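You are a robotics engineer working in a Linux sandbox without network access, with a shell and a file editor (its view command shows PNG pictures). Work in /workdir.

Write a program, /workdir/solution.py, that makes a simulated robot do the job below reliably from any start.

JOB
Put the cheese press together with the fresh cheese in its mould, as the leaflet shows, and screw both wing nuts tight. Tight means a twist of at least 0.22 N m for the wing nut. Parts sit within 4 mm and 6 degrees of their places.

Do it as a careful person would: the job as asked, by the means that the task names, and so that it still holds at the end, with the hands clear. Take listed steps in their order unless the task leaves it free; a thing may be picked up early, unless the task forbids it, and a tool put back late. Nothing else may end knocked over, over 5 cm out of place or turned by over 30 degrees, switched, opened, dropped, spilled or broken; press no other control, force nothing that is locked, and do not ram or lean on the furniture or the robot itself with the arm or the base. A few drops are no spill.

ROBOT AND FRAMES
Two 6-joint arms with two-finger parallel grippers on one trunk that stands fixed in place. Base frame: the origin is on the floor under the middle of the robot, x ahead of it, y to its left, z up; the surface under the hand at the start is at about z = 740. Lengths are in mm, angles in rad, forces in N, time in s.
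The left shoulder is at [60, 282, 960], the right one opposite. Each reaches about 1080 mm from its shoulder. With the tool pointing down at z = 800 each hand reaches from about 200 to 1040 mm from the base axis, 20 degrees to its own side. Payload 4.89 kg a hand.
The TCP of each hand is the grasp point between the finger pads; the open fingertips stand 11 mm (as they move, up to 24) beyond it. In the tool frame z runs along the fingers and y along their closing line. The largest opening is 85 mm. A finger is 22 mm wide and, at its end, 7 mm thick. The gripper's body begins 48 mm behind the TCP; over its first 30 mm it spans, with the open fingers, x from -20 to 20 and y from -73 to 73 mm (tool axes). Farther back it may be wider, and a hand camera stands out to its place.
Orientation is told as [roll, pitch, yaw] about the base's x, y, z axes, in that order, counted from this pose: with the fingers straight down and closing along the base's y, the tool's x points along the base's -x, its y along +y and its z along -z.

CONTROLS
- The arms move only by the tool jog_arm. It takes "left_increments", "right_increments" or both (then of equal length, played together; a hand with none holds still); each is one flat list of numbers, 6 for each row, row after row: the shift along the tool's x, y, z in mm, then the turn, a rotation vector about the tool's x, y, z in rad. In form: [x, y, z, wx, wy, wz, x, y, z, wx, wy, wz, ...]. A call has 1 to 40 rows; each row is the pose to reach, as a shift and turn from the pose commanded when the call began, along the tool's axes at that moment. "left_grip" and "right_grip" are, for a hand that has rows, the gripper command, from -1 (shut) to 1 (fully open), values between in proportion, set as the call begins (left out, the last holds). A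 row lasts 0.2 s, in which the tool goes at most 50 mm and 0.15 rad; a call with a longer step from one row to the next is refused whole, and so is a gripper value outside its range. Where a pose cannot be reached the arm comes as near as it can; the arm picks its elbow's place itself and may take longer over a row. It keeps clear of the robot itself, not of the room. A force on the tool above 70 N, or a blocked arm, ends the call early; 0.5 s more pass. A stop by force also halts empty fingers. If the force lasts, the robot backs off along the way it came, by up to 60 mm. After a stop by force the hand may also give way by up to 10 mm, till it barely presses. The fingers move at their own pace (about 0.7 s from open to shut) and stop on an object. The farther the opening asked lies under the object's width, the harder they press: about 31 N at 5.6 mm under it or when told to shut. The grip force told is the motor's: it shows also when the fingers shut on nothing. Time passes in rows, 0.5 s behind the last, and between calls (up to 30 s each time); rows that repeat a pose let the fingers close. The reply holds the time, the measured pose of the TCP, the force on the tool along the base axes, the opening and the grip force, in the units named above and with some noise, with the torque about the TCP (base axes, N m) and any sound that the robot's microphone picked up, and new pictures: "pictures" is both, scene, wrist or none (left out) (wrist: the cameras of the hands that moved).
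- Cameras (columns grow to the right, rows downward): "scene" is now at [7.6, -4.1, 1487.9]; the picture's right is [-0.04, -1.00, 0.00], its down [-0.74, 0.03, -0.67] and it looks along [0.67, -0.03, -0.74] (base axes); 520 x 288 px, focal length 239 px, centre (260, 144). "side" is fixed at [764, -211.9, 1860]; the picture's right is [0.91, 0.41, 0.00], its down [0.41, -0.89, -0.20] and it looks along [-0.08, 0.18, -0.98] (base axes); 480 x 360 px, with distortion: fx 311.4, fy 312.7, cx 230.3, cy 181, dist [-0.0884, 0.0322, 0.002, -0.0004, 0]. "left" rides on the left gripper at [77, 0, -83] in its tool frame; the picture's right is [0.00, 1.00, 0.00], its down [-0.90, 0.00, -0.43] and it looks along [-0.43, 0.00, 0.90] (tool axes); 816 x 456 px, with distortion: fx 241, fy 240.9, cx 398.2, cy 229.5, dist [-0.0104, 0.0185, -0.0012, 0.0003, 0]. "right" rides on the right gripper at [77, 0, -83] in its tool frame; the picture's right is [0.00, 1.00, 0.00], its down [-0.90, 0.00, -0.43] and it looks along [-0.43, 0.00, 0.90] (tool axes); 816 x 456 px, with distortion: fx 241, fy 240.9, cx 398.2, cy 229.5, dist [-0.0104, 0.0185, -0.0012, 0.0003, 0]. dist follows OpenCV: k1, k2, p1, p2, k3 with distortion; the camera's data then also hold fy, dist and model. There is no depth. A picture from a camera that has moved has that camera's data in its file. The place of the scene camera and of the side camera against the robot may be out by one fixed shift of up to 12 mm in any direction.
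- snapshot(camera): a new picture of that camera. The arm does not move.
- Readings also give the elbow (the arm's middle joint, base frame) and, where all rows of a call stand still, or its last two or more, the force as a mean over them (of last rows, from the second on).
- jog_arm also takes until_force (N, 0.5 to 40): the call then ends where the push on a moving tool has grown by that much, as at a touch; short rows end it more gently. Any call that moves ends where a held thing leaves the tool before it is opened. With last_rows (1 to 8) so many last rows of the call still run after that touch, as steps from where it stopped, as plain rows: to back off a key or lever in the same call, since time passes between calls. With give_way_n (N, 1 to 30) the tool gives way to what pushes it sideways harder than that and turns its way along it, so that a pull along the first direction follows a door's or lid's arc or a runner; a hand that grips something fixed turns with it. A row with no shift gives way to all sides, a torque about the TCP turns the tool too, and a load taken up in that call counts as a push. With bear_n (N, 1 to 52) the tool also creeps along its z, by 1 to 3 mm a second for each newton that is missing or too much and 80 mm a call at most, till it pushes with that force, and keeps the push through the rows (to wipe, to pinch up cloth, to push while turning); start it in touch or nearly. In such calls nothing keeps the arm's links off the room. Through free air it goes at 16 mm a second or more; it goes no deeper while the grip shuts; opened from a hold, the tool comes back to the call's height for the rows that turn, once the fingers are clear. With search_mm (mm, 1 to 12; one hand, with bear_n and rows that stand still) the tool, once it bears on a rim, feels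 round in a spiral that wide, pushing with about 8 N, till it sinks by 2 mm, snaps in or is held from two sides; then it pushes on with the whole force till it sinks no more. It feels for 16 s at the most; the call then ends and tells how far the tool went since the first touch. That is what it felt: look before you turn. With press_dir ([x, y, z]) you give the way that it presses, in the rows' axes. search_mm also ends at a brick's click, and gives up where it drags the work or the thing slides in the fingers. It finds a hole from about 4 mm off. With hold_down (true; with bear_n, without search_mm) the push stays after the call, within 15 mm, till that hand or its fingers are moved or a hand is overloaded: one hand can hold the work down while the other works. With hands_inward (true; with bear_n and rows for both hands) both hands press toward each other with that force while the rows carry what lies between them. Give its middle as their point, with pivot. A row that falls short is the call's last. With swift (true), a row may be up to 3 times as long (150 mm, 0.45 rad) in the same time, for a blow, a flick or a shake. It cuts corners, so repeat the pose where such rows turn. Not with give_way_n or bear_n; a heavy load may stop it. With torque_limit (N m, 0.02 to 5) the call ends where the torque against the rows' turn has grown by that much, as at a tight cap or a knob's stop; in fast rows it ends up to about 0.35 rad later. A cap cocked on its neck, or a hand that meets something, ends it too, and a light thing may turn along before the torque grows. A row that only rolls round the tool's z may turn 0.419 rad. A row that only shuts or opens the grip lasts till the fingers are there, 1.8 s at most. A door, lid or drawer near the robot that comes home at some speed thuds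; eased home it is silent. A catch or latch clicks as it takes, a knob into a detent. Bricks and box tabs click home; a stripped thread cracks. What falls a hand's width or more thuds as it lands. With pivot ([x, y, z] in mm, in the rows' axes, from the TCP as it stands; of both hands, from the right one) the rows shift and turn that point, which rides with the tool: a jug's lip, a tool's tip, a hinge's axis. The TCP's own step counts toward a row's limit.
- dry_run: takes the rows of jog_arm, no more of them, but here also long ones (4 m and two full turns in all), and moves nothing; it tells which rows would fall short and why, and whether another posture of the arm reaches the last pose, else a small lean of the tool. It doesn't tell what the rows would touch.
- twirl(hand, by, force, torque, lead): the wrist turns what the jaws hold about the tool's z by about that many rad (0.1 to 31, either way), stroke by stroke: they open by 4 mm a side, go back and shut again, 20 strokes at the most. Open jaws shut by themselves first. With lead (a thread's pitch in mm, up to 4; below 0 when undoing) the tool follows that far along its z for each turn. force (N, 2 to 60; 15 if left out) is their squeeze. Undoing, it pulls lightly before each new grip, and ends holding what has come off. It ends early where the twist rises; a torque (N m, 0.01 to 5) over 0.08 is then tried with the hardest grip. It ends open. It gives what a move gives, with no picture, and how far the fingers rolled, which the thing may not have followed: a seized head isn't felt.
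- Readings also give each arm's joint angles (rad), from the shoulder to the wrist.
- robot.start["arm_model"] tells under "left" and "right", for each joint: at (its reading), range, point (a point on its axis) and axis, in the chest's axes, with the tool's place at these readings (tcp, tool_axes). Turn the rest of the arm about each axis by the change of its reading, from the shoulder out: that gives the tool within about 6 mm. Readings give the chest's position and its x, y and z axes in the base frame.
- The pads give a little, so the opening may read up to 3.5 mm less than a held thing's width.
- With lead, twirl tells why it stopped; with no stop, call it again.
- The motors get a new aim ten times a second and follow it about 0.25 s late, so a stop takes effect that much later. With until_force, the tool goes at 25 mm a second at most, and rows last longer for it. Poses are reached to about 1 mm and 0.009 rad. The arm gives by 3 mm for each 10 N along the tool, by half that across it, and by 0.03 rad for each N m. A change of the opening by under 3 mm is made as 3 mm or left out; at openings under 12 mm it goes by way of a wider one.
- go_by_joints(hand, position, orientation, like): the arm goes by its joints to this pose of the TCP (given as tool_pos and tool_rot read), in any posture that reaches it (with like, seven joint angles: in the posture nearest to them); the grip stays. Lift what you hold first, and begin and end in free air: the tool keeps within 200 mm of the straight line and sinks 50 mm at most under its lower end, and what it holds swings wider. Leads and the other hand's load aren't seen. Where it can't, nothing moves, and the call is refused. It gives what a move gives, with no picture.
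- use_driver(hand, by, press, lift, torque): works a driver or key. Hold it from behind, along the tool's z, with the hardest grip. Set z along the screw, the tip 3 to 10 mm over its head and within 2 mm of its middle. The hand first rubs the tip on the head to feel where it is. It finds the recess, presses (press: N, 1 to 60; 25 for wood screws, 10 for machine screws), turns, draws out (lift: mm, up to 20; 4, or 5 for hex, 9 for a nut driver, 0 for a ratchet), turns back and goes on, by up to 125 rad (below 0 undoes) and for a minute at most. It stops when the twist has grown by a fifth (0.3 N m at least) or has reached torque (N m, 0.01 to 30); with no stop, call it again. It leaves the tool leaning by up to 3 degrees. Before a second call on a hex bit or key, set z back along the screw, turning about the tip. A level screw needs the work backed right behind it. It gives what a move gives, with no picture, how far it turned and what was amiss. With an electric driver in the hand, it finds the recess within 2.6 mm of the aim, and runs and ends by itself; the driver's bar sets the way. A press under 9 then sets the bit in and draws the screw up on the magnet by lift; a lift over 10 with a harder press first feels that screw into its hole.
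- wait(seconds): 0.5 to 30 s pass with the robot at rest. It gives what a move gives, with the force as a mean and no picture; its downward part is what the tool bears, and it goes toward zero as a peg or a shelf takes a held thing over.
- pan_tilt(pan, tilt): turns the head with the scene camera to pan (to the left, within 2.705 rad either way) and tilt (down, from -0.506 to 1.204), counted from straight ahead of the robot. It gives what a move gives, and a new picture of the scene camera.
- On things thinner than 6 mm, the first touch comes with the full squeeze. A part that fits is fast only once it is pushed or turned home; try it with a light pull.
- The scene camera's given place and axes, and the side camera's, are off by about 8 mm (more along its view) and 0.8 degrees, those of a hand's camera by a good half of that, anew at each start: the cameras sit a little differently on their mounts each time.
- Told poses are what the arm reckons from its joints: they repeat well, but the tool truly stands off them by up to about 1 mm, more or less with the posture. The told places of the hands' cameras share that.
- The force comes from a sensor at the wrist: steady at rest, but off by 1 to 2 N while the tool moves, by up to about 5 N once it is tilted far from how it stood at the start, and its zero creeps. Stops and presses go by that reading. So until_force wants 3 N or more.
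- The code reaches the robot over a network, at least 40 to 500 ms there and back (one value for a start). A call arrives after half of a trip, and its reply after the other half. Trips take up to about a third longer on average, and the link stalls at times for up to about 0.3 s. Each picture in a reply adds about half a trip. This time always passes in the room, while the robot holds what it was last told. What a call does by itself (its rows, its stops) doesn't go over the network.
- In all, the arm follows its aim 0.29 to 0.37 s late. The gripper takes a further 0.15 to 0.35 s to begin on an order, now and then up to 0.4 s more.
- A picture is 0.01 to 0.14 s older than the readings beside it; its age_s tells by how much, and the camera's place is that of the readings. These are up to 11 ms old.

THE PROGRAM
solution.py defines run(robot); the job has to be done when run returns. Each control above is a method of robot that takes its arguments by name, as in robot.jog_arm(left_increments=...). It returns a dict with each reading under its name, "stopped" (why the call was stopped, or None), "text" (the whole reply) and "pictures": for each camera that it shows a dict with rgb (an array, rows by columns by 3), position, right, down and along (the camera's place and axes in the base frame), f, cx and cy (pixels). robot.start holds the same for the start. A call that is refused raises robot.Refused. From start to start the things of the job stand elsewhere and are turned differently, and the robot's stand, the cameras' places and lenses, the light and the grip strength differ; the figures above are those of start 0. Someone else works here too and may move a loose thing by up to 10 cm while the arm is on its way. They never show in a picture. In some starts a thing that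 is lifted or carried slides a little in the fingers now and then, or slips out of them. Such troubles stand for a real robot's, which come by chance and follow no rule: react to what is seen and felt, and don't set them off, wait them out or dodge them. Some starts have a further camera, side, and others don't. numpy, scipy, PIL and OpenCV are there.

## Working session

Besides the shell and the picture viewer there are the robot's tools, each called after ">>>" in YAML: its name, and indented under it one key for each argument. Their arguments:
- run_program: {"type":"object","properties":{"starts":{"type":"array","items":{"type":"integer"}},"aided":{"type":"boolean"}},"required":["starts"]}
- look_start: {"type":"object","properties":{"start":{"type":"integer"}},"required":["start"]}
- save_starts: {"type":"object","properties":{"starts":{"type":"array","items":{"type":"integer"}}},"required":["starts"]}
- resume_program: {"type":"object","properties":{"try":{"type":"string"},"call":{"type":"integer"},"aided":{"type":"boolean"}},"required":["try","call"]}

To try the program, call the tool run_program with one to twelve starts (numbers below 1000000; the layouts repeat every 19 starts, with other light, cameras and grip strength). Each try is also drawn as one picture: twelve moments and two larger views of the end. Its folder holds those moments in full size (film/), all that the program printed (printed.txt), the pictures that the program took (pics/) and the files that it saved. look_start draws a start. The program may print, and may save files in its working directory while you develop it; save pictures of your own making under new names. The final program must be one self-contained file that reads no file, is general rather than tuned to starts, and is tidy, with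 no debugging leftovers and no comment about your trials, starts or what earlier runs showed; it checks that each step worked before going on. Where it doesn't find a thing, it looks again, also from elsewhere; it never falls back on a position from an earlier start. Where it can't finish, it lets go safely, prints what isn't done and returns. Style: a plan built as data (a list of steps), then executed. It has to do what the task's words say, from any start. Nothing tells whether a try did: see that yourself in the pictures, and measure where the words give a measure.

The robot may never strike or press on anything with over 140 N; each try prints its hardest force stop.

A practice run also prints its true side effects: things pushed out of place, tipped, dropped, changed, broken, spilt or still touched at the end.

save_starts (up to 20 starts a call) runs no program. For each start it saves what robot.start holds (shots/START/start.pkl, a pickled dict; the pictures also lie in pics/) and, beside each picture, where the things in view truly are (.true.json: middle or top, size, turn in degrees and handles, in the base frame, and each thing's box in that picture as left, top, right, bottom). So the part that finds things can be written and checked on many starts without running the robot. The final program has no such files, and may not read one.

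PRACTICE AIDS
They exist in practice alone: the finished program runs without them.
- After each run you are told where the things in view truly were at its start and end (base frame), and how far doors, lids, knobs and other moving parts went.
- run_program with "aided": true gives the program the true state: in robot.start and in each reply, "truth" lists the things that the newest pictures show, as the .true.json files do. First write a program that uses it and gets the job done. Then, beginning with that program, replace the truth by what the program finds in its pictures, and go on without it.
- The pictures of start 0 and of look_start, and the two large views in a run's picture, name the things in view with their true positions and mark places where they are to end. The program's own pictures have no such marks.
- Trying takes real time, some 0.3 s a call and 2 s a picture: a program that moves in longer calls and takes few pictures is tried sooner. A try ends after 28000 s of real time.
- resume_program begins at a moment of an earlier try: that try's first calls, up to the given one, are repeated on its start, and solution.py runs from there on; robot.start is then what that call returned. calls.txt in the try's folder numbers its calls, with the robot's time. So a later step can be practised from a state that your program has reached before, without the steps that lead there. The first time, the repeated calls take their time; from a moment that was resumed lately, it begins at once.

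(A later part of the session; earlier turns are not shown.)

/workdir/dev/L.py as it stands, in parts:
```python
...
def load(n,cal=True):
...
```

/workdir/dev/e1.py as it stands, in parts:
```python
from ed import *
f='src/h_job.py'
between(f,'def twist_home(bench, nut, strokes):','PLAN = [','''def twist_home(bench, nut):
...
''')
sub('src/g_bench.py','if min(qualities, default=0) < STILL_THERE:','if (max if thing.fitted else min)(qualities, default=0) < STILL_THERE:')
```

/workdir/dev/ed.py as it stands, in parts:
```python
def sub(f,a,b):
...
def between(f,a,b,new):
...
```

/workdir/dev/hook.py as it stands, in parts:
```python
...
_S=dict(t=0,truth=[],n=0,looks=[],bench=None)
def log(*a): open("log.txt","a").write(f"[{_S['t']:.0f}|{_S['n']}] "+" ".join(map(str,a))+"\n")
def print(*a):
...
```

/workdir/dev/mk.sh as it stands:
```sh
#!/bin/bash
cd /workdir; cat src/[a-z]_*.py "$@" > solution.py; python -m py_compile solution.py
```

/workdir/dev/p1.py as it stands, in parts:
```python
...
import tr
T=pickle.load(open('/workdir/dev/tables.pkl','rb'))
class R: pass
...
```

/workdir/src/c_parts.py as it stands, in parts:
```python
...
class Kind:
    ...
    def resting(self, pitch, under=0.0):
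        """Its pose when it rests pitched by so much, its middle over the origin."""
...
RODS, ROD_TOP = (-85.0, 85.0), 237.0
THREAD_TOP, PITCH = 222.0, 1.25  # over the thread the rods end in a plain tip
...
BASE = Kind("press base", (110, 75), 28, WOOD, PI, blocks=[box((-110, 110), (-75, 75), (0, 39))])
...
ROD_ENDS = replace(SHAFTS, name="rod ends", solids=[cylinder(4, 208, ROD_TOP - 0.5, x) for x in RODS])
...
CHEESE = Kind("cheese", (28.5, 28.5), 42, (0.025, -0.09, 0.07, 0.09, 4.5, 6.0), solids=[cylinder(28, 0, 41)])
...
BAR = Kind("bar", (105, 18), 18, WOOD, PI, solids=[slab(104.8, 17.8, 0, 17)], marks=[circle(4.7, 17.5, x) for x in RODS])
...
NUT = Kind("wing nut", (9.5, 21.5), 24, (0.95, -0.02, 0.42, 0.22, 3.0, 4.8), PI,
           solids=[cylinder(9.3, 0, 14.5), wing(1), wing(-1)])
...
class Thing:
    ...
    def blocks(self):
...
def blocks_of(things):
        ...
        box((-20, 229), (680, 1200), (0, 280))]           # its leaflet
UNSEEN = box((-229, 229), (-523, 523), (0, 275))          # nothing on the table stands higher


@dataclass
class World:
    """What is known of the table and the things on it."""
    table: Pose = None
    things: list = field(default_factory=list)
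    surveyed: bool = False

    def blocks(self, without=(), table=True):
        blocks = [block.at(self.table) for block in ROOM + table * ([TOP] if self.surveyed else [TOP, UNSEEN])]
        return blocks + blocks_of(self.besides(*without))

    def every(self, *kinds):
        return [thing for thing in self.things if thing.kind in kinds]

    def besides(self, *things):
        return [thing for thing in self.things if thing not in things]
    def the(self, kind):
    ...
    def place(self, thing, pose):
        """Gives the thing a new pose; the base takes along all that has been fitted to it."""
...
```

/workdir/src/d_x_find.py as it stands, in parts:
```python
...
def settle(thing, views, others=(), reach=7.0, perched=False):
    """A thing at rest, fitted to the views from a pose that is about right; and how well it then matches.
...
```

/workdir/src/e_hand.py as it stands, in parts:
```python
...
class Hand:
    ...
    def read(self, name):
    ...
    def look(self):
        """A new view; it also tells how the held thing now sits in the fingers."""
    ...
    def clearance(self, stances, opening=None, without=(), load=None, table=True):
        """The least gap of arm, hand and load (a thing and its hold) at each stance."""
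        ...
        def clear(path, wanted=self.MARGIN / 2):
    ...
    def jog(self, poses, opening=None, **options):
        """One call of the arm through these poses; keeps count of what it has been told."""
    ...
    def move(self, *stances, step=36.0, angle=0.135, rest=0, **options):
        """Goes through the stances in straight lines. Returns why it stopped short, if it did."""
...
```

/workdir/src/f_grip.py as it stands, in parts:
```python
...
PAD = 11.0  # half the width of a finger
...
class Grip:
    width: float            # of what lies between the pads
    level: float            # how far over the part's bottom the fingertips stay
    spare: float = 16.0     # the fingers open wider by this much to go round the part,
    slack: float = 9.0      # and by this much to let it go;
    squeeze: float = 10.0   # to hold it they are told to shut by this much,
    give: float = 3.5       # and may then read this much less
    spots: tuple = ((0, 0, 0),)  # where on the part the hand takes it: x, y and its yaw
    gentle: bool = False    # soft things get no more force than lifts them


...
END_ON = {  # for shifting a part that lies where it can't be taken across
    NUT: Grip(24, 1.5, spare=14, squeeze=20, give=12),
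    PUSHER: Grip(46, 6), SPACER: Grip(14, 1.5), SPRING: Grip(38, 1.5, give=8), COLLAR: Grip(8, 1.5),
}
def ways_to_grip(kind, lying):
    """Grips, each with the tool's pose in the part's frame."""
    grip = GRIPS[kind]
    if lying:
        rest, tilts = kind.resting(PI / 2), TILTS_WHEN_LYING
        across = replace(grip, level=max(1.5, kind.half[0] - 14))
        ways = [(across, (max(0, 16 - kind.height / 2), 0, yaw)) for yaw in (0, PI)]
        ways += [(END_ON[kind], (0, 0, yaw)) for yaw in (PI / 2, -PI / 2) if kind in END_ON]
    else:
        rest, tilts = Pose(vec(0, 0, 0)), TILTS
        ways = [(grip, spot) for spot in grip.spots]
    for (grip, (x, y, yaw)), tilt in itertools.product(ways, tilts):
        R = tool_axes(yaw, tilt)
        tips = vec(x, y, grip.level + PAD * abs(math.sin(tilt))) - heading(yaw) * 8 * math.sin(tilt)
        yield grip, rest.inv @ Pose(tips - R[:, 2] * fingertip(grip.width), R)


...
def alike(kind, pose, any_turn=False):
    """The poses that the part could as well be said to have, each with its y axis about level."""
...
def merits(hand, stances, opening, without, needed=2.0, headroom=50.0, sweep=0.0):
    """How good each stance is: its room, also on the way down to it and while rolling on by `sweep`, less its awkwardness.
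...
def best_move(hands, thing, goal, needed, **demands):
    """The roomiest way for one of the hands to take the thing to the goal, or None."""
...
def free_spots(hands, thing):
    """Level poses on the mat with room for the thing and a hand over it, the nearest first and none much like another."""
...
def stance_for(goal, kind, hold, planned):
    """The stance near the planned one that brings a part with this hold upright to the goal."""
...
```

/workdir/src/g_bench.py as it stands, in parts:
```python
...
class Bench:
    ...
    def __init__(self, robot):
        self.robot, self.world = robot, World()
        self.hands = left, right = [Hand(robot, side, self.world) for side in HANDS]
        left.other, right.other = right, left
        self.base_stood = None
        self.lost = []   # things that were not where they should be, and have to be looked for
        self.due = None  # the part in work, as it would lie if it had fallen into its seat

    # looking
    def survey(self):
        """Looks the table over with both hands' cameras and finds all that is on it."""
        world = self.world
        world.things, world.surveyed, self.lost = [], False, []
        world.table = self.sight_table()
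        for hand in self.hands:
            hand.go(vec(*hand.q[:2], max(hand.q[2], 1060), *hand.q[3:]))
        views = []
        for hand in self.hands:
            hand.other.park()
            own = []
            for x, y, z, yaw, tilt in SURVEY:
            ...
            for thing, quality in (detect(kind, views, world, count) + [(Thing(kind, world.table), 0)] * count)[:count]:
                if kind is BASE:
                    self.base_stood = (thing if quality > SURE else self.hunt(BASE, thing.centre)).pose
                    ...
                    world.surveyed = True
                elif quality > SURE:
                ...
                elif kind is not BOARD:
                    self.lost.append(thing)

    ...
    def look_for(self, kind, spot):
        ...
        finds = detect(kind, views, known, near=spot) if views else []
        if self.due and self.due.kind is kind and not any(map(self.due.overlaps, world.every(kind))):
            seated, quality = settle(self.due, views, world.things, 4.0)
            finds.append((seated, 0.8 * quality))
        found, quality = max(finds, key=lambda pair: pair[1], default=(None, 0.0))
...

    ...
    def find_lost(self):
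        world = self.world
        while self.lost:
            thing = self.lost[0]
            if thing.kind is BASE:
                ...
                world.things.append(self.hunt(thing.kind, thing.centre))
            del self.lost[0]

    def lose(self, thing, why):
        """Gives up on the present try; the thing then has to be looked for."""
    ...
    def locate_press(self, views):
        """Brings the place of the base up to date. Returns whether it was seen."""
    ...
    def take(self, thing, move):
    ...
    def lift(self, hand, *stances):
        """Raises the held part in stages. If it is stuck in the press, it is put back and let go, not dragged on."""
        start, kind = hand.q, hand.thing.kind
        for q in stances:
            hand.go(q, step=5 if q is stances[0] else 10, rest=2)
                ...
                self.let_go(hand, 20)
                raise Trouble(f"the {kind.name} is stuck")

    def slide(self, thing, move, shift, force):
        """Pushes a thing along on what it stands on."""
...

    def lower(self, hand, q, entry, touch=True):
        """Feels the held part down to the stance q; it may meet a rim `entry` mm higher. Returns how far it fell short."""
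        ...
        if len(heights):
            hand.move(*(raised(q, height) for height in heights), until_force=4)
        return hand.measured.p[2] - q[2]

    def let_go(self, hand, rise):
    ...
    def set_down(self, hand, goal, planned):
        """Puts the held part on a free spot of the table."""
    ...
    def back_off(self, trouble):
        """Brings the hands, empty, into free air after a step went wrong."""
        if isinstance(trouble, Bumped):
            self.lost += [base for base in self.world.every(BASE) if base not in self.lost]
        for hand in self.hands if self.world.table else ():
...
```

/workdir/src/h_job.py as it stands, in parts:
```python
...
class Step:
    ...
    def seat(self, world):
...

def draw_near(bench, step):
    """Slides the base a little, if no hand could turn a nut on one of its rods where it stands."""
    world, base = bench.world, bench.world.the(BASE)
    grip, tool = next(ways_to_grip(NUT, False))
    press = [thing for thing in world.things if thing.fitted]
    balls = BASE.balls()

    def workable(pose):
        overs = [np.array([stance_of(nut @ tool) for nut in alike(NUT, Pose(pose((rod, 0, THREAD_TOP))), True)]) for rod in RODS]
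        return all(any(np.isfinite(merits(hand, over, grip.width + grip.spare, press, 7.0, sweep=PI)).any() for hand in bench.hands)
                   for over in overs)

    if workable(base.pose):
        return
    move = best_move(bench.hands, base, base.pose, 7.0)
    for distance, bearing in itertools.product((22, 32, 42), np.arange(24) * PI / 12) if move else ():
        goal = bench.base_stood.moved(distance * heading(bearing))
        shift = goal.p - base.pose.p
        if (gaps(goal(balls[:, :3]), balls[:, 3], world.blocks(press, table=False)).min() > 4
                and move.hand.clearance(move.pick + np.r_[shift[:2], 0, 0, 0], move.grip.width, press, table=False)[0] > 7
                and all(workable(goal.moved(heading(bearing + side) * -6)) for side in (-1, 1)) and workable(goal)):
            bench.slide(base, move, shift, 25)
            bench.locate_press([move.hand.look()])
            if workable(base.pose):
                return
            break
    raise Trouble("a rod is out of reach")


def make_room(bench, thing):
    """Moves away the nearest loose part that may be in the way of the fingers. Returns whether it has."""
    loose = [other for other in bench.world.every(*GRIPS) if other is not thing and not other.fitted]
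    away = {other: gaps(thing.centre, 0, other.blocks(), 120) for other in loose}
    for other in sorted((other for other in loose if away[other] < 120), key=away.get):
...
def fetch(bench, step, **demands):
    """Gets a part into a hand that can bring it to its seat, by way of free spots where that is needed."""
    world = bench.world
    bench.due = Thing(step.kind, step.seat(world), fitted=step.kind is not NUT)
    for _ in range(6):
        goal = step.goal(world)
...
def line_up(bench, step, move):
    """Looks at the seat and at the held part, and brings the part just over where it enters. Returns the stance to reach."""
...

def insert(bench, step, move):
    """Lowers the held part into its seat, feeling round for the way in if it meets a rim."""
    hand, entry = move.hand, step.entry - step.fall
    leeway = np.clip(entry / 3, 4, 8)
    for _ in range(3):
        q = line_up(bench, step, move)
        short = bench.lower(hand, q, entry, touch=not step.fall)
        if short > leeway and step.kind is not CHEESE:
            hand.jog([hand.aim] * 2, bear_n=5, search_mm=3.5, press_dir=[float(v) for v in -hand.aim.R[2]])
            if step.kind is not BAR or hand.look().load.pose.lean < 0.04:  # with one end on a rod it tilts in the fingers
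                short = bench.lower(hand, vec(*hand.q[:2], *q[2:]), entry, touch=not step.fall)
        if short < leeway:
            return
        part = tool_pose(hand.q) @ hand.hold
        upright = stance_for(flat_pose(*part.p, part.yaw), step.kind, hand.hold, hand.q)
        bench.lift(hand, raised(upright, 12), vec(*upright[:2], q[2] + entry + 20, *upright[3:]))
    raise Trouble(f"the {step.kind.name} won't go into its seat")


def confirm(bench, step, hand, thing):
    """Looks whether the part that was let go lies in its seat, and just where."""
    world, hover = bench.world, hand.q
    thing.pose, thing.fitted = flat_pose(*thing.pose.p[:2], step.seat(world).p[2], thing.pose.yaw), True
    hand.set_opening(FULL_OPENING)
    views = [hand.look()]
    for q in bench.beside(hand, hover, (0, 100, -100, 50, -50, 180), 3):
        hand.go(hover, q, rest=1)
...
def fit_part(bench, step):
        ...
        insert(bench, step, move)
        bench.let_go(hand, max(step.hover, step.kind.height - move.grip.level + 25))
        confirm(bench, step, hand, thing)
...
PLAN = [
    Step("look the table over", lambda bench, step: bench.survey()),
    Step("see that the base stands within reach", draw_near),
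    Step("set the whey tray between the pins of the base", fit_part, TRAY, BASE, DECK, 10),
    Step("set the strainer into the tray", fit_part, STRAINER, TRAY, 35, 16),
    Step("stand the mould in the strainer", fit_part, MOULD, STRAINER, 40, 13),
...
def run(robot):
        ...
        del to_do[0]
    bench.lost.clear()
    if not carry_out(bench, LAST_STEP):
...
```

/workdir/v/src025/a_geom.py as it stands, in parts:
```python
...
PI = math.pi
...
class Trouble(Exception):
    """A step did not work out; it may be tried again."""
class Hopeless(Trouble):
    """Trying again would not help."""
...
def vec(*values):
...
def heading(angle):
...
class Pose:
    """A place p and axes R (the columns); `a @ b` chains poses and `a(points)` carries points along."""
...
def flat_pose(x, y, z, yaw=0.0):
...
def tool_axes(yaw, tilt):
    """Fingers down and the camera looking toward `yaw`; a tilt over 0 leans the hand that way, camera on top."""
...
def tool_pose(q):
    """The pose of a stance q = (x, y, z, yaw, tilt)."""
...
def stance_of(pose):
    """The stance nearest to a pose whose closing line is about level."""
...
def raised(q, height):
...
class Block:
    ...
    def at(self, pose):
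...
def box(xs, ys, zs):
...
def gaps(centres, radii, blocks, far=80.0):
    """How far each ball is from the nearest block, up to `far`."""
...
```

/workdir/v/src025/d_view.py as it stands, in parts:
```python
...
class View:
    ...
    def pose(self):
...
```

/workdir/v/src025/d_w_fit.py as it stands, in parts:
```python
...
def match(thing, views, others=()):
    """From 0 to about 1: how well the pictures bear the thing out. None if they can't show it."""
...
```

```bash
cd /workdir && python - <<'E'
import sys,re; sys.path.insert(0,'/workdir/dev')
from ed import *
# lost things belong to the world
sub('src/c_parts.py',"""    things: list = field(default_factory=list)
    surveyed: bool = False
""","""    things: list = field(default_factory=list)
    surveyed: bool = False
    lost: list = field(default_factory=list)  # things that were not where they should be, and have to be looked for
""")
sub('src/c_parts.py',"""        return blocks + blocks_of(self.besides(*without))
""","""        if any(thing.kind is BAR for thing in self.lost):
            blocks += [ON_THE_RODS.at(base.pose) for base in self.every(BASE)]
        return blocks + blocks_of(self.besides(*without))
""")
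sub('src/c_parts.py',"""# nothing on the table stands higher
""","""# nothing on the table stands higher
ON_THE_RODS = box((-105, 105), (-18, 18), (0, 255))       # from the base: where a bar that is lost may hang
""")
s=open('src/g_bench.py').read()
s=s.replace("""        self.lost = []   # things that were not where they should be, and have to be looked for
        self.due = None  # the part in work, as it would lie if it had fallen into its seat
""","""        self.step = None  # the one whose part is in work, and may fall into its seat
""")
s=s.replace("world.things, world.surveyed, self.lost = [], False, []","world.things, world.surveyed, world.lost = [], False, []")
s=s.replace("                    self.lost.append(thing)","                    world.lost.append(thing)")
s=s.replace("""        while self.lost:
            thing = self.lost[0]""","""        while world.lost:
            thing = world.lost[0]""").replace("del self.lost[0]","del world.lost[0]")
s=s.replace("self.lost += [base for base in self.world.every(BASE) if base not in self.lost]","self.world.lost[:0] = [base for base in self.world.every(BASE) if base not in self.world.lost]")
s=s.replace("self.lost.append","self.world.lost.append")
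s=s.replace("""        if self.due and self.due.kind is kind and not any(map(self.due.overlaps, world.every(kind))):
            seated, quality = settle(self.due, views, world.things, 4.0)
""","""        if self.step and self.step.kind is kind and not self.step.part(world):
            seated, quality = settle(Thing(kind, self.step.seat(world), fitted=kind is not NUT), views, world.things, 4.0)
""")
s=s.replace("""        start, kind = hand.q, hand.thing.kind
        for q in stances:""","""        start, thing = hand.q, hand.thing
        for q in stances:""").replace("""                raise Trouble(f"the {kind.name} is stuck")""","""                self.world.lost += self.world.every(BASE)
                self.lose(thing, "is stuck")""")
s=s.replace('''    def lower(self, hand, q, entry, touch=True):''','''    def lower(self, hand, q, entry, touch=True, force=4):''').replace("for height in heights), until_force=4)","for height in heights), until_force=force)")
open('src/g_bench.py','w').write(s)
sub('src/h_job.py',"    bench.lost.clear()","    bench.world.lost.clear()")
sub('src/h_job.py',"""    world = bench.world
    bench.due = Thing(step.kind, step.seat(world), fitted=step.kind is not NUT)
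""","""    world, bench.step = bench.world, step
""")
between('src/h_job.py','def insert(','def confirm(','''def insert(bench, step, move):
    """Lowers the held part into its seat. If it meets a rim, it is pressed a little, and then felt round for the way in."""
    hand, entry = move.hand, step.entry - step.fall
    leeway = np.clip(entry / 3, 4, 8)

    def level():  # with one end on top of a rod, the bar tilts in the fingers
        return step.kind is not BAR or hand.look().load.pose.lean < 0.04

    for _ in range(3):
        q = line_up(bench, step, move)
        short = bench.lower(hand, q, entry, not step.fall)
        if short > leeway and step.kind is not CHEESE:
            short = bench.lower(hand, q, entry, not step.fall, force=6)
        if short > max(leeway, entry - 30) and step.kind is not CHEESE:
            hand.jog([hand.aim] * 2, bear_n=5, search_mm=3.5, press_dir=[float(v) for v in -hand.aim.R[2]])
            if level():
                short = bench.lower(hand, vec(*hand.q[:2], *q[2:]), entry, not step.fall)
        if short < leeway or short < entry - 30 and step.guide is ROD_ENDS and level():  # well on its rod, it slides down
            return
        part = tool_pose(hand.q) @ hand.hold
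        upright = stance_for(flat_pose(*part.p, part.yaw), step.kind, hand.hold, hand.q)
        bench.lift(hand, raised(upright, 12), vec(*upright[:2], q[2] + entry + 20, *upright[3:]))
    raise Trouble(f"the {step.kind.name} won't go into its seat")


''')
sub('dev/hook.py','b.lost','b.world.lost')
E
sed -n '/^def insert/,/^def confirm/p' src/h_job.py | tail -8; cat dev/ed.py; grep -n "lost" src/*.py | cut -c1-170; cat dev/p1.py
```

```text
            return
        part = tool_pose(hand.q) @ hand.hold
        upright = stance_for(flat_pose(*part.p, part.yaw), step.kind, hand.hold, hand.q)
        bench.lift(hand, raised(upright, 12), vec(*upright[:2], q[2] + entry + 20, *upright[3:]))
    raise Trouble(f"the {step.kind.name} won't go into its seat")


def confirm(bench, step, hand, thing):
def sub(f,a,b):
    f='/workdir/'+f; s=open(f).read(); assert s.count(a)==1,(f,s.count(a),a); open(f,'w').write(s.replace(a,b))
def between(f,a,b,new):
    f='/workdir/'+f; s=open(f).read(); i=s.index(a); j=s.index(b,i) if b else len(s); open(f,'w').write(s[:i]+new+s[j:])
src/c_parts.py:178:ON_THE_RODS = box((-105, 105), (-18, 18), (0, 255))       # from the base: where a bar that is lost may hang
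src/c_parts.py:187:    lost: list = field(default_factory=list)  # things that were not where they should be, and have to be looked for
src/c_parts.py:191:        if any(thing.kind is BAR for thing in self.lost):
src/g_bench.py:28:        world.things, world.surveyed, world.lost = [], False, []
src/g_bench.py:56:                    world.lost.append(thing)
src/g_bench.py:126:    def find_lost(self):
src/g_bench.py:128:        while world.lost:
src/g_bench.py:129:            thing = world.lost[0]
src/g_bench.py:141:            del world.lost[0]
src/g_bench.py:147:        self.world.lost.append(thing)
src/g_bench.py:235:                self.world.lost += self.world.every(BASE)
src/g_bench.py:292:            self.world.lost[:0] = [base for base in self.world.every(BASE) if base not in self.world.lost]
src/g_bench.py:295:                self.world.lost.append(Thing(hand.thing.kind, hand.measured @ hand.hold))
src/h_job.py:303:            bench.find_lost()
src/h_job.py:319:    bench.world.lost.clear()
"""offline: can every step be planned in every layout?"""
from L import *
import tr
T=pickle.load(open('/workdir/dev/tables.pkl','rb'))
class R: pass
for n in map(int,sys.argv[1:]):
    r=R(); r.start=tr.start(n); b=Bench(r); W=b.world; W.table=find_table([View(p) for p in r.start['pictures'].values()]); W.surveyed=True
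    th=[]
    for t in tr.truth(n):
        if t['name'] in NAMES: th.append(Thing(*tpose(t)))
    if n in SETS or n+19 in SETS:
        w=pickle.load(open(f'world{n if n in SETS else n+19}.pkl','rb')); lp=Pose(w[0],w[1]).inv@Pose(*w[2][0][1:]); 
    else: lp=flat_pose(15,-295,0)
    W.things=[Thing(LEAFLET,W.table@lp)]+th; base=W.the(BASE); base.fitted=True; W.things+=[Thing(k,base.pose,True) for k in(SHAFTS,ROD_ENDS)]
    for h in b.hands:
        places = np.array([(x, y * h.outward, 1130, 0, 0) for x in (360, 420) for y in range(430, 229, -50)], float); h.home=places[h.clearance(places).clip(max=30).argmax()]
    line=f'{n} base {base.pose.p[:2]} {len(th)}|'; t0=time.time()
    p0=base.pose.p; b.base_stood=base.pose; b.grip=lambda t,m: (setattr(m.hand,'q',m.pick),print('grip',m.hand.side,m.pick)); b.locate_press=lambda v:0
    for h in b.hands:
        h.move=(lambda h: lambda q,**k: h.reading.update({h.side+'_tool_pos':h.measured.p+(q-h.q)[:3]}))(h); h.release=h.set_opening=h.go=h.look=lambda *a,**k:0
    try: draw_near(b,0); line=f'{n} shift {base.pose.p-p0} |'
    except Trouble as e: print(n,e)
    for s in PLAN[2:-1]:
        line+=' '+s.kind.name[:3]
        for _ in range(4):
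            goal=s.goal(W); loose=[t for t in W.every(s.kind) if not t.fitted]
            if not loose: line+='?'; W.things.append(Thing(s.kind,s.seat(W),True)); break
            t=min(loose,key=lambda thing: np.linalg.norm(thing.centre - goal.p) - 1000 * (not lies(thing.pose)))
            sw=PI if s.kind is NUT else 0; m=plan_move(b.hands,t,goal,7,sweep=sw,headroom=s.hover+6)
            if not m: line+='!'; m=plan_move(b.hands,t,goal,2,sweep=sw,headroom=s.hover+6)
            if not m: line+=' NONE'; t.pose=s.seat(W); t.fitted=True; break
            line+=f':{m.hand.side[0].upper()}{m.merit+50:.0f}'+'e'*int(abs(m.tool.R[2,1])>.5)+(f'/{m.pick[4]:.1f}' if abs(m.pick[4])>.05 else '')
            if m.goal is goal: t.pose=s.seat(W); t.fitted=True; break
            t.pose=tool_pose(m.place)@m.tool.inv
    line=line.split('|')[0]+line[line.index(' bar'):]
    print(line,f'{time.time()-t0:.0f}s',flush=True)
```

```bash
cd /workdir && python - <<'E'
import sys,re; sys.path.insert(0,'/workdir/dev')
from ed import *
between('src/h_job.py','def insert(','def confirm(','''def insert(bench, step, move):
    """Lowers the held part into its seat. If it meets a rim, it is pressed a little, and then felt round for the way in."""
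    hand, entry = move.hand, step.entry - step.fall
    leeway = np.clip(entry / 3, 4, 8)
    far_enough = entry - 30 if step.kind is BAR else leeway  # once it is well on both rods, the bar slides down by itself

    def level():  # with one end on top of a rod, the bar tilts in the fingers
        return step.kind is not BAR or hand.look().load.pose.lean < 0.04

    for _ in range(3):
        q = line_up(bench, step, move)
        short = bench.lower(hand, q, entry, not step.fall)
        if short > leeway and step.kind is not CHEESE:
            short = bench.lower(hand, q, entry, not step.fall, force=6)
        if short > far_enough and step.kind is not CHEESE:
            hand.jog([hand.aim] * 2, bear_n=5, search_mm=3.5, press_dir=[float(v) for v in -hand.aim.R[2]])
            if level():
                short = bench.lower(hand, vec(*hand.q[:2], *q[2:]), entry, not step.fall)
        if short < leeway or short < far_enough and level():
            return
        part = tool_pose(hand.q) @ hand.hold
        upright = stance_for(flat_pose(*part.p, part.yaw), step.kind, hand.hold, hand.q)
        bench.lift(hand, raised(upright, 12), vec(*upright[:2], q[2] + entry + 20, *upright[3:]))
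    raise Trouble(f"the {step.kind.name} won't go into its seat")


''')
sub('src/h_job.py',"bench.let_go(hand, max(step.hover, step.kind.height - move.grip.level + 25))","bench.let_go(hand, max(step.hover, step.kind.height - move.grip.level + 25) + move.place[2] - hand.q[2])")
between('src/h_job.py','def draw_near(','def make_room(','''def draw_near(bench, step):
    """Slides the base a little, if a hand could not turn a nut on each rod where it stands, or only just."""
    world, base = bench.world, bench.world.the(BASE)
    grip, tool = next(ways_to_grip(NUT, False))
    press, balls = [thing for thing in world.things if thing.fitted], BASE.balls()

    def workable(pose, margin):
        def hand_for(spot):
            overs = np.array([stance_of(nut @ tool) for nut in alike(NUT, Pose(spot), True)])
            return any(np.isfinite(merits(hand, overs, grip.width + grip.spare, press, 7.0, sweep=PI)).any() for hand in bench.hands)
        return all(hand_for(pose((rod, 0, THREAD_TOP)) + margin * heading(side)) for side in (0, 1, -1, 2.5, -2.5) for rod in RODS)

    def free(goal):
        end = move.pick + np.r_[(goal.p - base.pose.p)[:2], 0, 0, 0]
        return (gaps(goal(balls[:, :3]), balls[:, 3], world.blocks(press, table=False)).min() > 4
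                and move.hand.clearance(end, move.grip.width, press, table=False)[0] > 7)

    move = best_move(bench.hands, base, base.pose, 7.0)
    shifts = [distance * heading(bearing) for distance in (14, 24, 33, 41) for bearing in np.arange(24) * PI / 12]
    goals = list(filter(free, map(bench.base_stood.moved, shifts))) if move else []
    for margin in (14, 6, 0):
        if workable(base.pose, margin):
            return
        for goal in itertools.islice((goal for goal in goals if workable(goal, margin)), 1):
            bench.slide(base, move, goal.p - base.pose.p, 25)
            bench.locate_press([move.hand.look()])
            if workable(base.pose, 0):
                return
            raise Trouble("the base has not followed the hand")
    raise Hopeless("a rod is out of reach")


''')
sub('src/f_grip.py',"NUT: Grip(24, 1.5, spare=14, squeeze=20, give=12),","NUT: Grip(24, 1.5, spare=14, spots=((0, 7, 0), (0, -7, 0))),  # by one wing: between the two a finger may wedge")
sub('src/f_grip.py',"""        ways += [(END_ON[kind], (0, 0, yaw)) for yaw in (PI / 2, -PI / 2) if kind in END_ON]
""","""        if kind in END_ON:
            ways += [(END_ON[kind], (x, y, yaw)) for x, y, _ in END_ON[kind].spots for yaw in (PI / 2, -PI / 2)]
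""")
sub('src/f_grip.py',"""        R = tool_axes(yaw, tilt)
        tips =""","""        if grip is END_ON[NUT] and abs(tilt) > 0.4:
            continue
        R = tool_axes(yaw, tilt)
        tips =""")
E
dev/mk.sh; cd dev; export OMP_NUM_THREADS=1; (timeout 570 python p1.py 0 1 2 3 4 5 6 7 8 9 > ../v/p1a.txt 2>&1 & timeout 570 python p1.py 10 11 12 13 14 15 16 17 18 > ../v/p1b.txt 2>&1; wait; cat ../v/p1a.txt ../v/p1b.txt | cut -c1-230)
```

```text
0 shift [0. 0. 0.]  bar:L44 spa:R47 spa:R39/0.4 spr:L46 spr:L45 col:R43/0.2 col:R35/0.6 win:L48:L33/0.9:L51 win:R49:R32/-0.7:R51 16s
1 shift [0. 0. 0.]  bar:R44 spa:R47 spa:R47 spr:R40/0.2 spr:R33/0.6 col:R48 col:R48 win:R39/0.3:R29/-0.7:R50 win:R32/0.9:R50 10s
grip left [737.95  50.99 790.58   1.59   0.  ]
2 shift [-31.88  -8.54   0.  ]  bar:R44 spa:L42 spa:R45 spr:L46 spr:R40/0.2 col:R44 col:R43/-0.2 win:R28/-0.7:R48 win:R27/0.7:R32/-0.7:R47 16s
3 shift [0. 0. 0.]  bar:R44 spa:R46 spa:R38/0.4 spr:R38/-0.3 spr:R34/0.6 col:L48 col:R44/0.2 win:R28e/-0.3:L49:R31/-0.7:R51 win:R30/-0.7:R51 15s
4 shift [0. 0. 0.]  bar:L42 spa:R47 spa:R46 spr:L46 spr:R44 col:L48 col:R46 win:R49:R32/-0.7:R51 win:R34/0.7:R32/-0.7:R49 21s
5 shift [0. 0. 0.]  bar:L44 spa:R47 spa:R42/-0.2 spr:R45 spr:R33/0.6 col:R47 col:R45 win:R33/-0.7:R51 win:R44:R31/-0.7:R49 13s
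6 shift [0. 0. 0.]  bar:R46/0.2:R44 spa:L47 spa:R47 spr:L46 spr:R46 col:L47 col:R48 win:R49:L33/0.9:R50 win:R36e/-0.3:R31/-0.7:R51 22s
7 shift [0. 0. 0.]  bar:R42 spa:R47 spa:R41/0.2 spr:R46 spr:R35/-0.3 col:R48 col:R46 win:L49:L33/0.9:R51 win:R35e/0.4:R33/-0.7:R50 19s
8 shift [0. 0. 0.]  bar:R43 spa:R47 spa:R41 spr:R46 spr:R46 col:R48 col:R40/-0.3 win:R34/-0.7:R51 win:R35/0.4:R25/-0.7:R46 16s
grip left [724.24 -62.37 790.58  -0.89   0.  ]
9 shift [-14.   0.   0.]  bar:R44 spa:R44 spa:R47 spr:R45 spr:R46 col:R46 col:R41/0.2 win:R47:R32/-0.7:R49 win:R33/0.9:R50 12s
10 shift [0. 0. 0.]  bar:R43 spa:R47 spa:R47 spr:R46 spr:R46 col:R46 col:R48 win:R39/0.3:R31/-0.7:R51 win:R34e/0.3:R31/-0.7:R51 17s
11 shift [0. 0. 0.]  bar:R34 spa:L47 spa:R46 spr:L46 spr:R45 col:L48 col:R46 win:R48:R34/-0.7:L47 win:R26/0.7:R32/-0.7:R47 16s
grip left [761.    10.   790.58   1.57   0.  ]
12 shift [-39.6   10.61   0.  ]  bar:R43 spa:R46 spa:R47 spr:R41 spr:L46 col:R46 col:R35/0.6 win:R26/-0.7:R47 win:R38/-0.3:R33/-0.7:R51 16s
13 shift [0. 0. 0.]  bar:R44 spa:R47 spa:R40/-0.3 spr:R46 spr:R39/-0.2 col:R48 col:L48 win:R48:R32/-0.7:R51 win! NONE 26s
14 shift [0. 0. 0.]  bar:L44 spa:L35/0.2 spa:R47 spr:R37/-0.3 spr:R37/0.4 col:R46 col:R48 win:R36e/0.3:R32/-0.7:R51 win! NONE 23s
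15 shift [0. 0. 0.]  bar:R43 spa:L47 spa:R44 spr:L46 spr:R46 col:R42 col:R44/0.2 win:R46:R33/-0.7:R49 win:R40/0.3:R27/-0.7:R51 19s
16 shift [0. 0. 0.]  bar:L44 spa:L47 spa:R47 spr:L43 spr:R37/0.4 col:R43/-0.2 col:R43/0.2 win:L49:L33/0.9:L51 win:R32/-0.7:R49 13s
17 shift [0. 0. 0.]  bar:R44 spa:L41/-0.2 spa:L47 spr:L46 spr:L46 col:R48 col:R39/0.4 win:R34e/-0.3:R25/-0.7:R50 win:R32/-0.7:R51 9s
18 shift [0. 0. 0.]  bar:R44 spa:L39/-0.3 spa:L35/0.6 spr:R46 spr:L46 col:R48 col:R44 win:R42/0.3:R24/-0.7:R51 win:R34/0.7:R29/-0.7:R49 13s
```

```bash
cd /workdir && python - <<'E'
import sys,re; sys.path.insert(0,'/workdir/dev')
from ed import *
sub('src/f_grip.py',"NUT: Grip(24, 1.5, spare=14, spots=((0, 7, 0), (0, -7, 0))),","NUT: Grip(24, 1.5, spare=14, aside=7),")
sub('src/f_grip.py',"""        if kind in END_ON:
            ways += [(END_ON[kind], (x, y, yaw)) for x, y, _ in END_ON[kind].spots for yaw in (PI / 2, -PI / 2)]
""","""        ways += [(END_ON[kind], (0, 0, yaw)) for yaw in (PI / 2, -PI / 2) if kind in END_ON]
""")
sub('src/f_grip.py',"""        if grip is END_ON[NUT] and abs(tilt) > 0.4:
            continue
        R = tool_axes(yaw, tilt)
        tips = vec(x, y, grip.level + PAD * abs(math.sin(tilt))) - heading(yaw) * 8 * math.sin(tilt)
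""","""        R = tool_axes(yaw, tilt)
        ahead = math.copysign(grip.aside * (1 + abs(tilt) / 3), tilt) - 8 * math.sin(tilt)
        tips = vec(x, y, grip.level + PAD * abs(math.sin(tilt))) + heading(yaw) * ahead
""")
sub('src/f_grip.py',"""    gentle: bool = False ""","""    aside: float = 0.0      # how far from that spot the pads stay, on the side that the hand leans to
    gentle: bool = False """)
E
dev/mk.sh; cd dev; python -c "
from L import *
print(-tool_axes(0,0.7)[:,2])"; export OMP_NUM_THREADS=1; (timeout 570 python p1.py 13 3 6 7 > ../v/p1a.txt 2>&1 & timeout 570 python p1.py 14 10 17 > ../v/p1b.txt 2>&1; wait; cat ../v/p1a.txt ../v/p1b.txt | sed 's/shift.*col[^ ]* win/ win/'); cat x3.py
```

```text
[ 0.64 -0.    0.76]
13  win:R48:R32/-0.7:R51 win:R28e/0.7:R33/0.9:R51 17s
3  win:R29e/-0.3:L49:R31/-0.7:R51 win:R30/-0.7:R51 15s
6  win:R49:L33/0.9:R50 win:R18e/0.9:R31/-0.7:R49 15s
7  win:L49:L33/0.9:R51 win:R28e/0.7:R32/-0.7:R51 15s
14  win:R36e/0.3:R32/-0.7:R51 win:R21e/-0.7:L33/0.9:R51 16s
10  win:R39/0.3:R31/-0.7:R51 win:R26e/-0.7:R31/-0.7:R50 17s
17  win:R30e/-0.3:R25/-0.7:R50 win:R32/-0.7:R51 11s

# ======== development only: lets each part fall once on its way, to practise finding it again
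RUN_DOWN=0; del PLAN[-1]
_D=dict(done=set(),rng=None,step=None)
_travel=Hand.travel; _carry=carry_out
def carry_out(bench,step,**k):
    _D['step']=step; return _carry(bench,step,**k)
def _drop_travel(h,goal,lowest=TABLE_Z+90):
    if _D['rng'] is None: _D['rng']=np.random.default_rng(int(h.camera.mount.p.sum()*1e4)%10000+int(h.q[0]))
    rng=_D['rng']
    if not h.thing or _D['step'] in _D['done']: return _travel(h,goal,lowest)
    _D['done'].add(_D['step'])
    rows=subdivide([h.q,*h.find_way(wound(h.side,goal),min(lowest,h.q[2],goal[2]))],20,.135); k=min(int(rng.integers(2,13)),len(rows)-2)
    h.go(*rows[1:k+1]) if k>0 else 0
    tip=rng.random()<.5 and h.thing.kind in (MOULD,CHEESE,PUSHER,SPACER,SPRING)
    if tip:
        for t in rng.permutation([.8,-.7]):
            q=raised(h.q,15); q[4]=t
            if h.clearance(np.linspace(h.q,q,6),load=(h.thing,h.hold)).min()>5: h.go(q); break
    at=h.measured@h.hold
    h.move(*(rows[k+1:k+4] if not tip else [h.q]),opening=h.grip.width+14,rest=2)
    log('  DROP',h.thing.kind.name,at.p,'tip' if tip else '')
    raise Dropped('test')
Hand.travel=_drop_travel
```

```bash
cd /workdir && cat > dev/x4.py <<'E'

# ======== development only: practises the end-on grip of a lying nut
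_ways=ways_to_grip
def _practise(bench,step):
    global ways_to_grip
    rng=np.random.default_rng(int(bench.world.table.p[0]*10)); W=bench.world
    for i in range(12):
        t=[0,.35,-.35,.7,-.7,.87][i%6]
        ways_to_grip=lambda k,l:[(g,tool) for g,tool in _ways(k,l) if g is END_ON[NUT] and abs(stance_of(k.resting(PI/2)@tool)[4]-t)<.05]
        try:
            bench.find_lost(); nut=W.every(NUT)[0]; move=None
            for nut in W.every(NUT):
                for spot in itertools.islice(free_spots(bench.hands,nut),6):
                    for yaw in rng.uniform(0,6.28,4):
                        move=move or best_move(bench.hands,nut,flat_pose(*spot.p,yaw)@NUT.resting(PI/2),5.)
                if move: break
            if not move: log('ENDON none',t); continue
            roll=math.degrees(math.asin(nut.pose.R[2,1]))
            bench.take(nut,move); w=move.hand.width; bench.set_down(move.hand,move.goal,move.place); v=move.hand.look()
            x=min((x for x in _S['truth'] if x['name']=='wing nut'),key=lambda x:np.linalg.norm(nut.centre-x['centre']))
            log(f'ENDON tilt {t} roll {roll:.0f} w {w} off',nut.centre-x['centre'],x['tilt'],f"match {match(settle(nut,[v],W.besides(nut))[0],[v]) or 0:.2f}")
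        except Trouble as e:
            log('ENDON trouble',t,e); bench.back_off(e)
    ways_to_grip=_ways
PLAN[1:]=[Step('practise',_practise)]
E
dev/mk.sh dev/hook.py dev/x4.py
```

```text
(no output)
```

>>> run_program:
  starts: [104,108]
  aided: true

```text
start 104: the program ran to its end; ended at 444 s after 204 calls; force stops 0; side effects: none; picture: runs/028_start104/film.png
truly, at the start (base frame, mm): cheese press base middle [762.0, -109.0, 858.0], turned -141.0 degrees; whey tray middle [572.0, 121.0, 750.0], turned -127.0 degrees; mould strainer middle [573.0, 275.0, 749.0], turned -172.0 degrees; cheese mould middle [760.0, 312.0, 772.0], turned -38.0 degrees; fresh cheese middle [699.0, 128.0, 771.0], turned 8.0 degrees; press follower middle [810.0, 208.0, 757.0], turned 103.0 degrees; pusher block middle [611.0, -361.0, 763.0], turned -139.0 degrees; press bar middle [547.0, -397.0, 749.0], turned -90.0 degrees; spring spacer middle [599.0, -102.0, 747.0], turned 93.0 degrees; press spring middle [515.0, -112.0, 759.0], turned -155.0 degrees; brass collar middle [649.0, -583.0, 744.0], turned -146.0 degrees; spring spacer middle [538.0, -205.0, 747.0], turned 11.0 degrees; press spring middle [626.0, -303.0, 759.0], turned -117.0 degrees; brass collar middle [618.0, -483.0, 744.0], turned -169.0 degrees; wing nut middle [557.0, -595.0, 749.0], turned 132.0 degrees; wing nut middle [685.0, -337.0, 749.0], turned -171.0 degrees
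truly, at the end (base frame, mm): cheese press base middle [762.0, -109.0, 858.0], turned -141.0 degrees; whey tray middle [572.0, 121.0, 750.0], turned -127.0 degrees; mould strainer middle [573.0, 275.0, 749.0], turned -172.0 degrees; cheese mould middle [760.0, 312.0, 772.0], turned -38.0 degrees; fresh cheese middle [699.0, 128.0, 771.0], turned 8.0 degrees; press follower middle [810.0, 208.0, 757.0], turned 103.0 degrees; pusher block middle [611.0, -361.0, 763.0], turned -139.0 degrees; press bar middle [547.0, -397.0, 749.0], turned -90.0 degrees; spring spacer middle [599.0, -102.0, 747.0], turned 93.0 degrees; press spring middle [515.0, -112.0, 759.0], turned -155.0 degrees; brass collar middle [649.0, -583.0, 744.0], turned -146.0 degrees; spring spacer middle [538.0, -205.0, 747.0], turned 11.0 degrees; press spring middle [626.0, -303.0, 759.0], turned -117.0 degrees; brass collar middle [618.0, -483.0, 744.0], turned -169.0 degrees; wing nut middle [586.0, -542.0, 750.0], turned 147.0 degrees; wing nut middle [694.0, -342.0, 750.0], turned 48.0 degrees
[444] The press is put together and both wing nuts are tight.

start 108: the program ran to its end; ended at 465 s after 249 calls; force stops 0; side effects: none; picture: runs/028_start108/film.png
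truly, at the start (base frame, mm): cheese press base middle [586.0, 59.0, 858.0], turned 22.0 degrees; whey tray middle [547.0, 250.0, 750.0], turned -89.0 degrees; mould strainer middle [505.0, 434.0, 749.0], turned 34.0 degrees; cheese mould middle [623.0, 401.0, 772.0], turned -93.0 degrees; fresh cheese middle [812.0, 285.0, 768.0], turned -77.0 degrees; press follower middle [754.0, 387.0, 757.0], turned -86.0 degrees; pusher block middle [617.0, -92.0, 763.0], turned 175.0 degrees; press bar middle [470.0, -201.0, 749.0], turned -91.0 degrees; spring spacer middle [590.0, -426.0, 747.0], turned -14.0 degrees; press spring middle [837.0, -48.0, 759.0], turned -67.0 degrees; brass collar middle [560.0, -88.0, 744.0], turned -154.0 degrees; spring spacer middle [646.0, -261.0, 747.0], turned 29.0 degrees; press spring middle [537.0, -265.0, 759.0], turned 136.0 degrees; brass collar middle [628.0, -165.0, 744.0], turned 109.0 degrees; wing nut middle [529.0, -325.0, 749.0], turned 21.0 degrees; wing nut middle [491.0, -464.0, 749.0], turned 61.0 degrees
truly, at the end (base frame, mm): cheese press base middle [586.0, 59.0, 858.0], turned 22.0 degrees; whey tray middle [547.0, 250.0, 750.0], turned -89.0 degrees; mould strainer middle [505.0, 434.0, 749.0], turned 34.0 degrees; cheese mould middle [623.0, 401.0, 772.0], turned -93.0 degrees; fresh cheese middle [812.0, 285.0, 768.0], turned -77.0 degrees; press follower middle [754.0, 387.0, 757.0], turned -86.0 degrees; pusher block middle [617.0, -92.0, 763.0], turned 175.0 degrees; press bar middle [470.0, -201.0, 749.0], turned -91.0 degrees; spring spacer middle [590.0, -426.0, 747.0], turned -14.0 degrees; press spring middle [837.0, -48.0, 759.0], turned -67.0 degrees; brass collar middle [560.0, -88.0, 744.0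], turned -154.0 degrees; spring spacer middle [646.0, -261.0, 747.0], turned 29.0 degrees; press spring middle [537.0, -265.0, 759.0], turned 136.0 degrees; brass collar middle [628.0, -165.0, 744.0], turned 109.0 degrees; wing nut middle [600.0, -334.0, 749.0], turned -39.0 degrees; wing nut middle [538.0, -191.0, 752.0], turned 66.0 degrees
[465] The press is put together and both wing nuts are tight.
```

```bash
cd /workdir && grep -h "ENDON\|Trace\|Error" runs/028_*/log.txt | cut -c1-150
```

```text
[116|49] ENDON tilt 0 roll 2 w 23.8 off [-0.7  2.7 -0.6] 90 match 0.69
[151|67] ENDON tilt 0.35 roll -2 w 23.8 off [-6.1  1.9 -1.3] 90 match 0.26
[181|84] ENDON tilt -0.35 roll -1 w 23.8 off [-1.8 -0.6 -1.1] 90 match 0.64
[202|93] ENDON trouble 0.7 the wing nut was not between the fingers (18 mm)
[268|119] ENDON tilt -0.7 roll -15 w 24.1 off [0.3 1.3 0.1] 90 match 0.65
[268|119] ENDON none 0.87
[298|136] ENDON tilt 0 roll 18 w 18.0 off [-5.6 -2.8 -1.5] 90 match 0.18
[330|154] ENDON tilt 0.35 roll -15 w 23.8 off [-1.  -0.7  0.1] 90 match 0.77
[338|159] ENDON trouble -0.35 the wing nut is no longer where it was seen
[402|185] ENDON tilt 0.7 roll -14 w 23.0 off [ 1.3  2.6 -0.9] 90 match 0.81
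[438|203] ENDON tilt -0.7 roll -16 w 23.8 off [ 1.8 -2.2 -1.6] 90 match 0.56
[438|203] ENDON none 0.87
[114|50] ENDON tilt 0 roll -1 w 23.6 off [2.5 2.2 0.3] 90 match 0.79
[139|67] ENDON tilt 0.35 roll -0 w 23.6 off [ 0.8 -2.6  0.9] 90 match 0.78
[169|85] ENDON tilt -0.35 roll -17 w 23.6 off [-1.5 -2.2  0.4] 90 match 0.71
[202|103] ENDON tilt 0.7 roll -1 w 23.6 off [ 2.8  2.1 -0.4] 90 match 0.77
[233|121] ENDON tilt -0.7 roll 3 w 23.2 off [0.7 1.3 1.2] 90 match 0.76
[263|139] ENDON tilt 0.87 roll 17 w 23.6 off [1.  1.4 0.8] 90 match 0.79
[298|157] ENDON tilt 0 roll -6 w 23.6 off [-1.1 -0.3  1. ] 90 match 0.74
[332|175] ENDON tilt 0.35 roll 14 w 23.9 off [0.2 0.  0.9] 90 match 0.78
[353|187] ENDON trouble -0.35 it has slipped out of the fingers
[398|212] ENDON tilt 0.7 roll 13 w 23.6 off [0.6 0.3 0.8] 90 match 0.81
[429|230] ENDON tilt -0.7 roll 13 w 23.6 off [0.4 0.5 0.8] 90 match 0.69
[459|248] ENDON tilt 0.87 roll 16 w 23.9 off [-0.6  0.5  0.9] 90 match 0.81
```

```bash
cd /workdir && python - <<'E'
import sys,re; sys.path.insert(0,'/workdir/dev')
from ed import *
sub('src/f_grip.py',"NUT: Grip(24, 1.5, spare=14, aside=7),","NUT: Grip(24, 1.5, spare=14, squeeze=4, give=2.5, aside=7),")
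E
dev/mk.sh dev/hook.py
```

```text
(no output)
```

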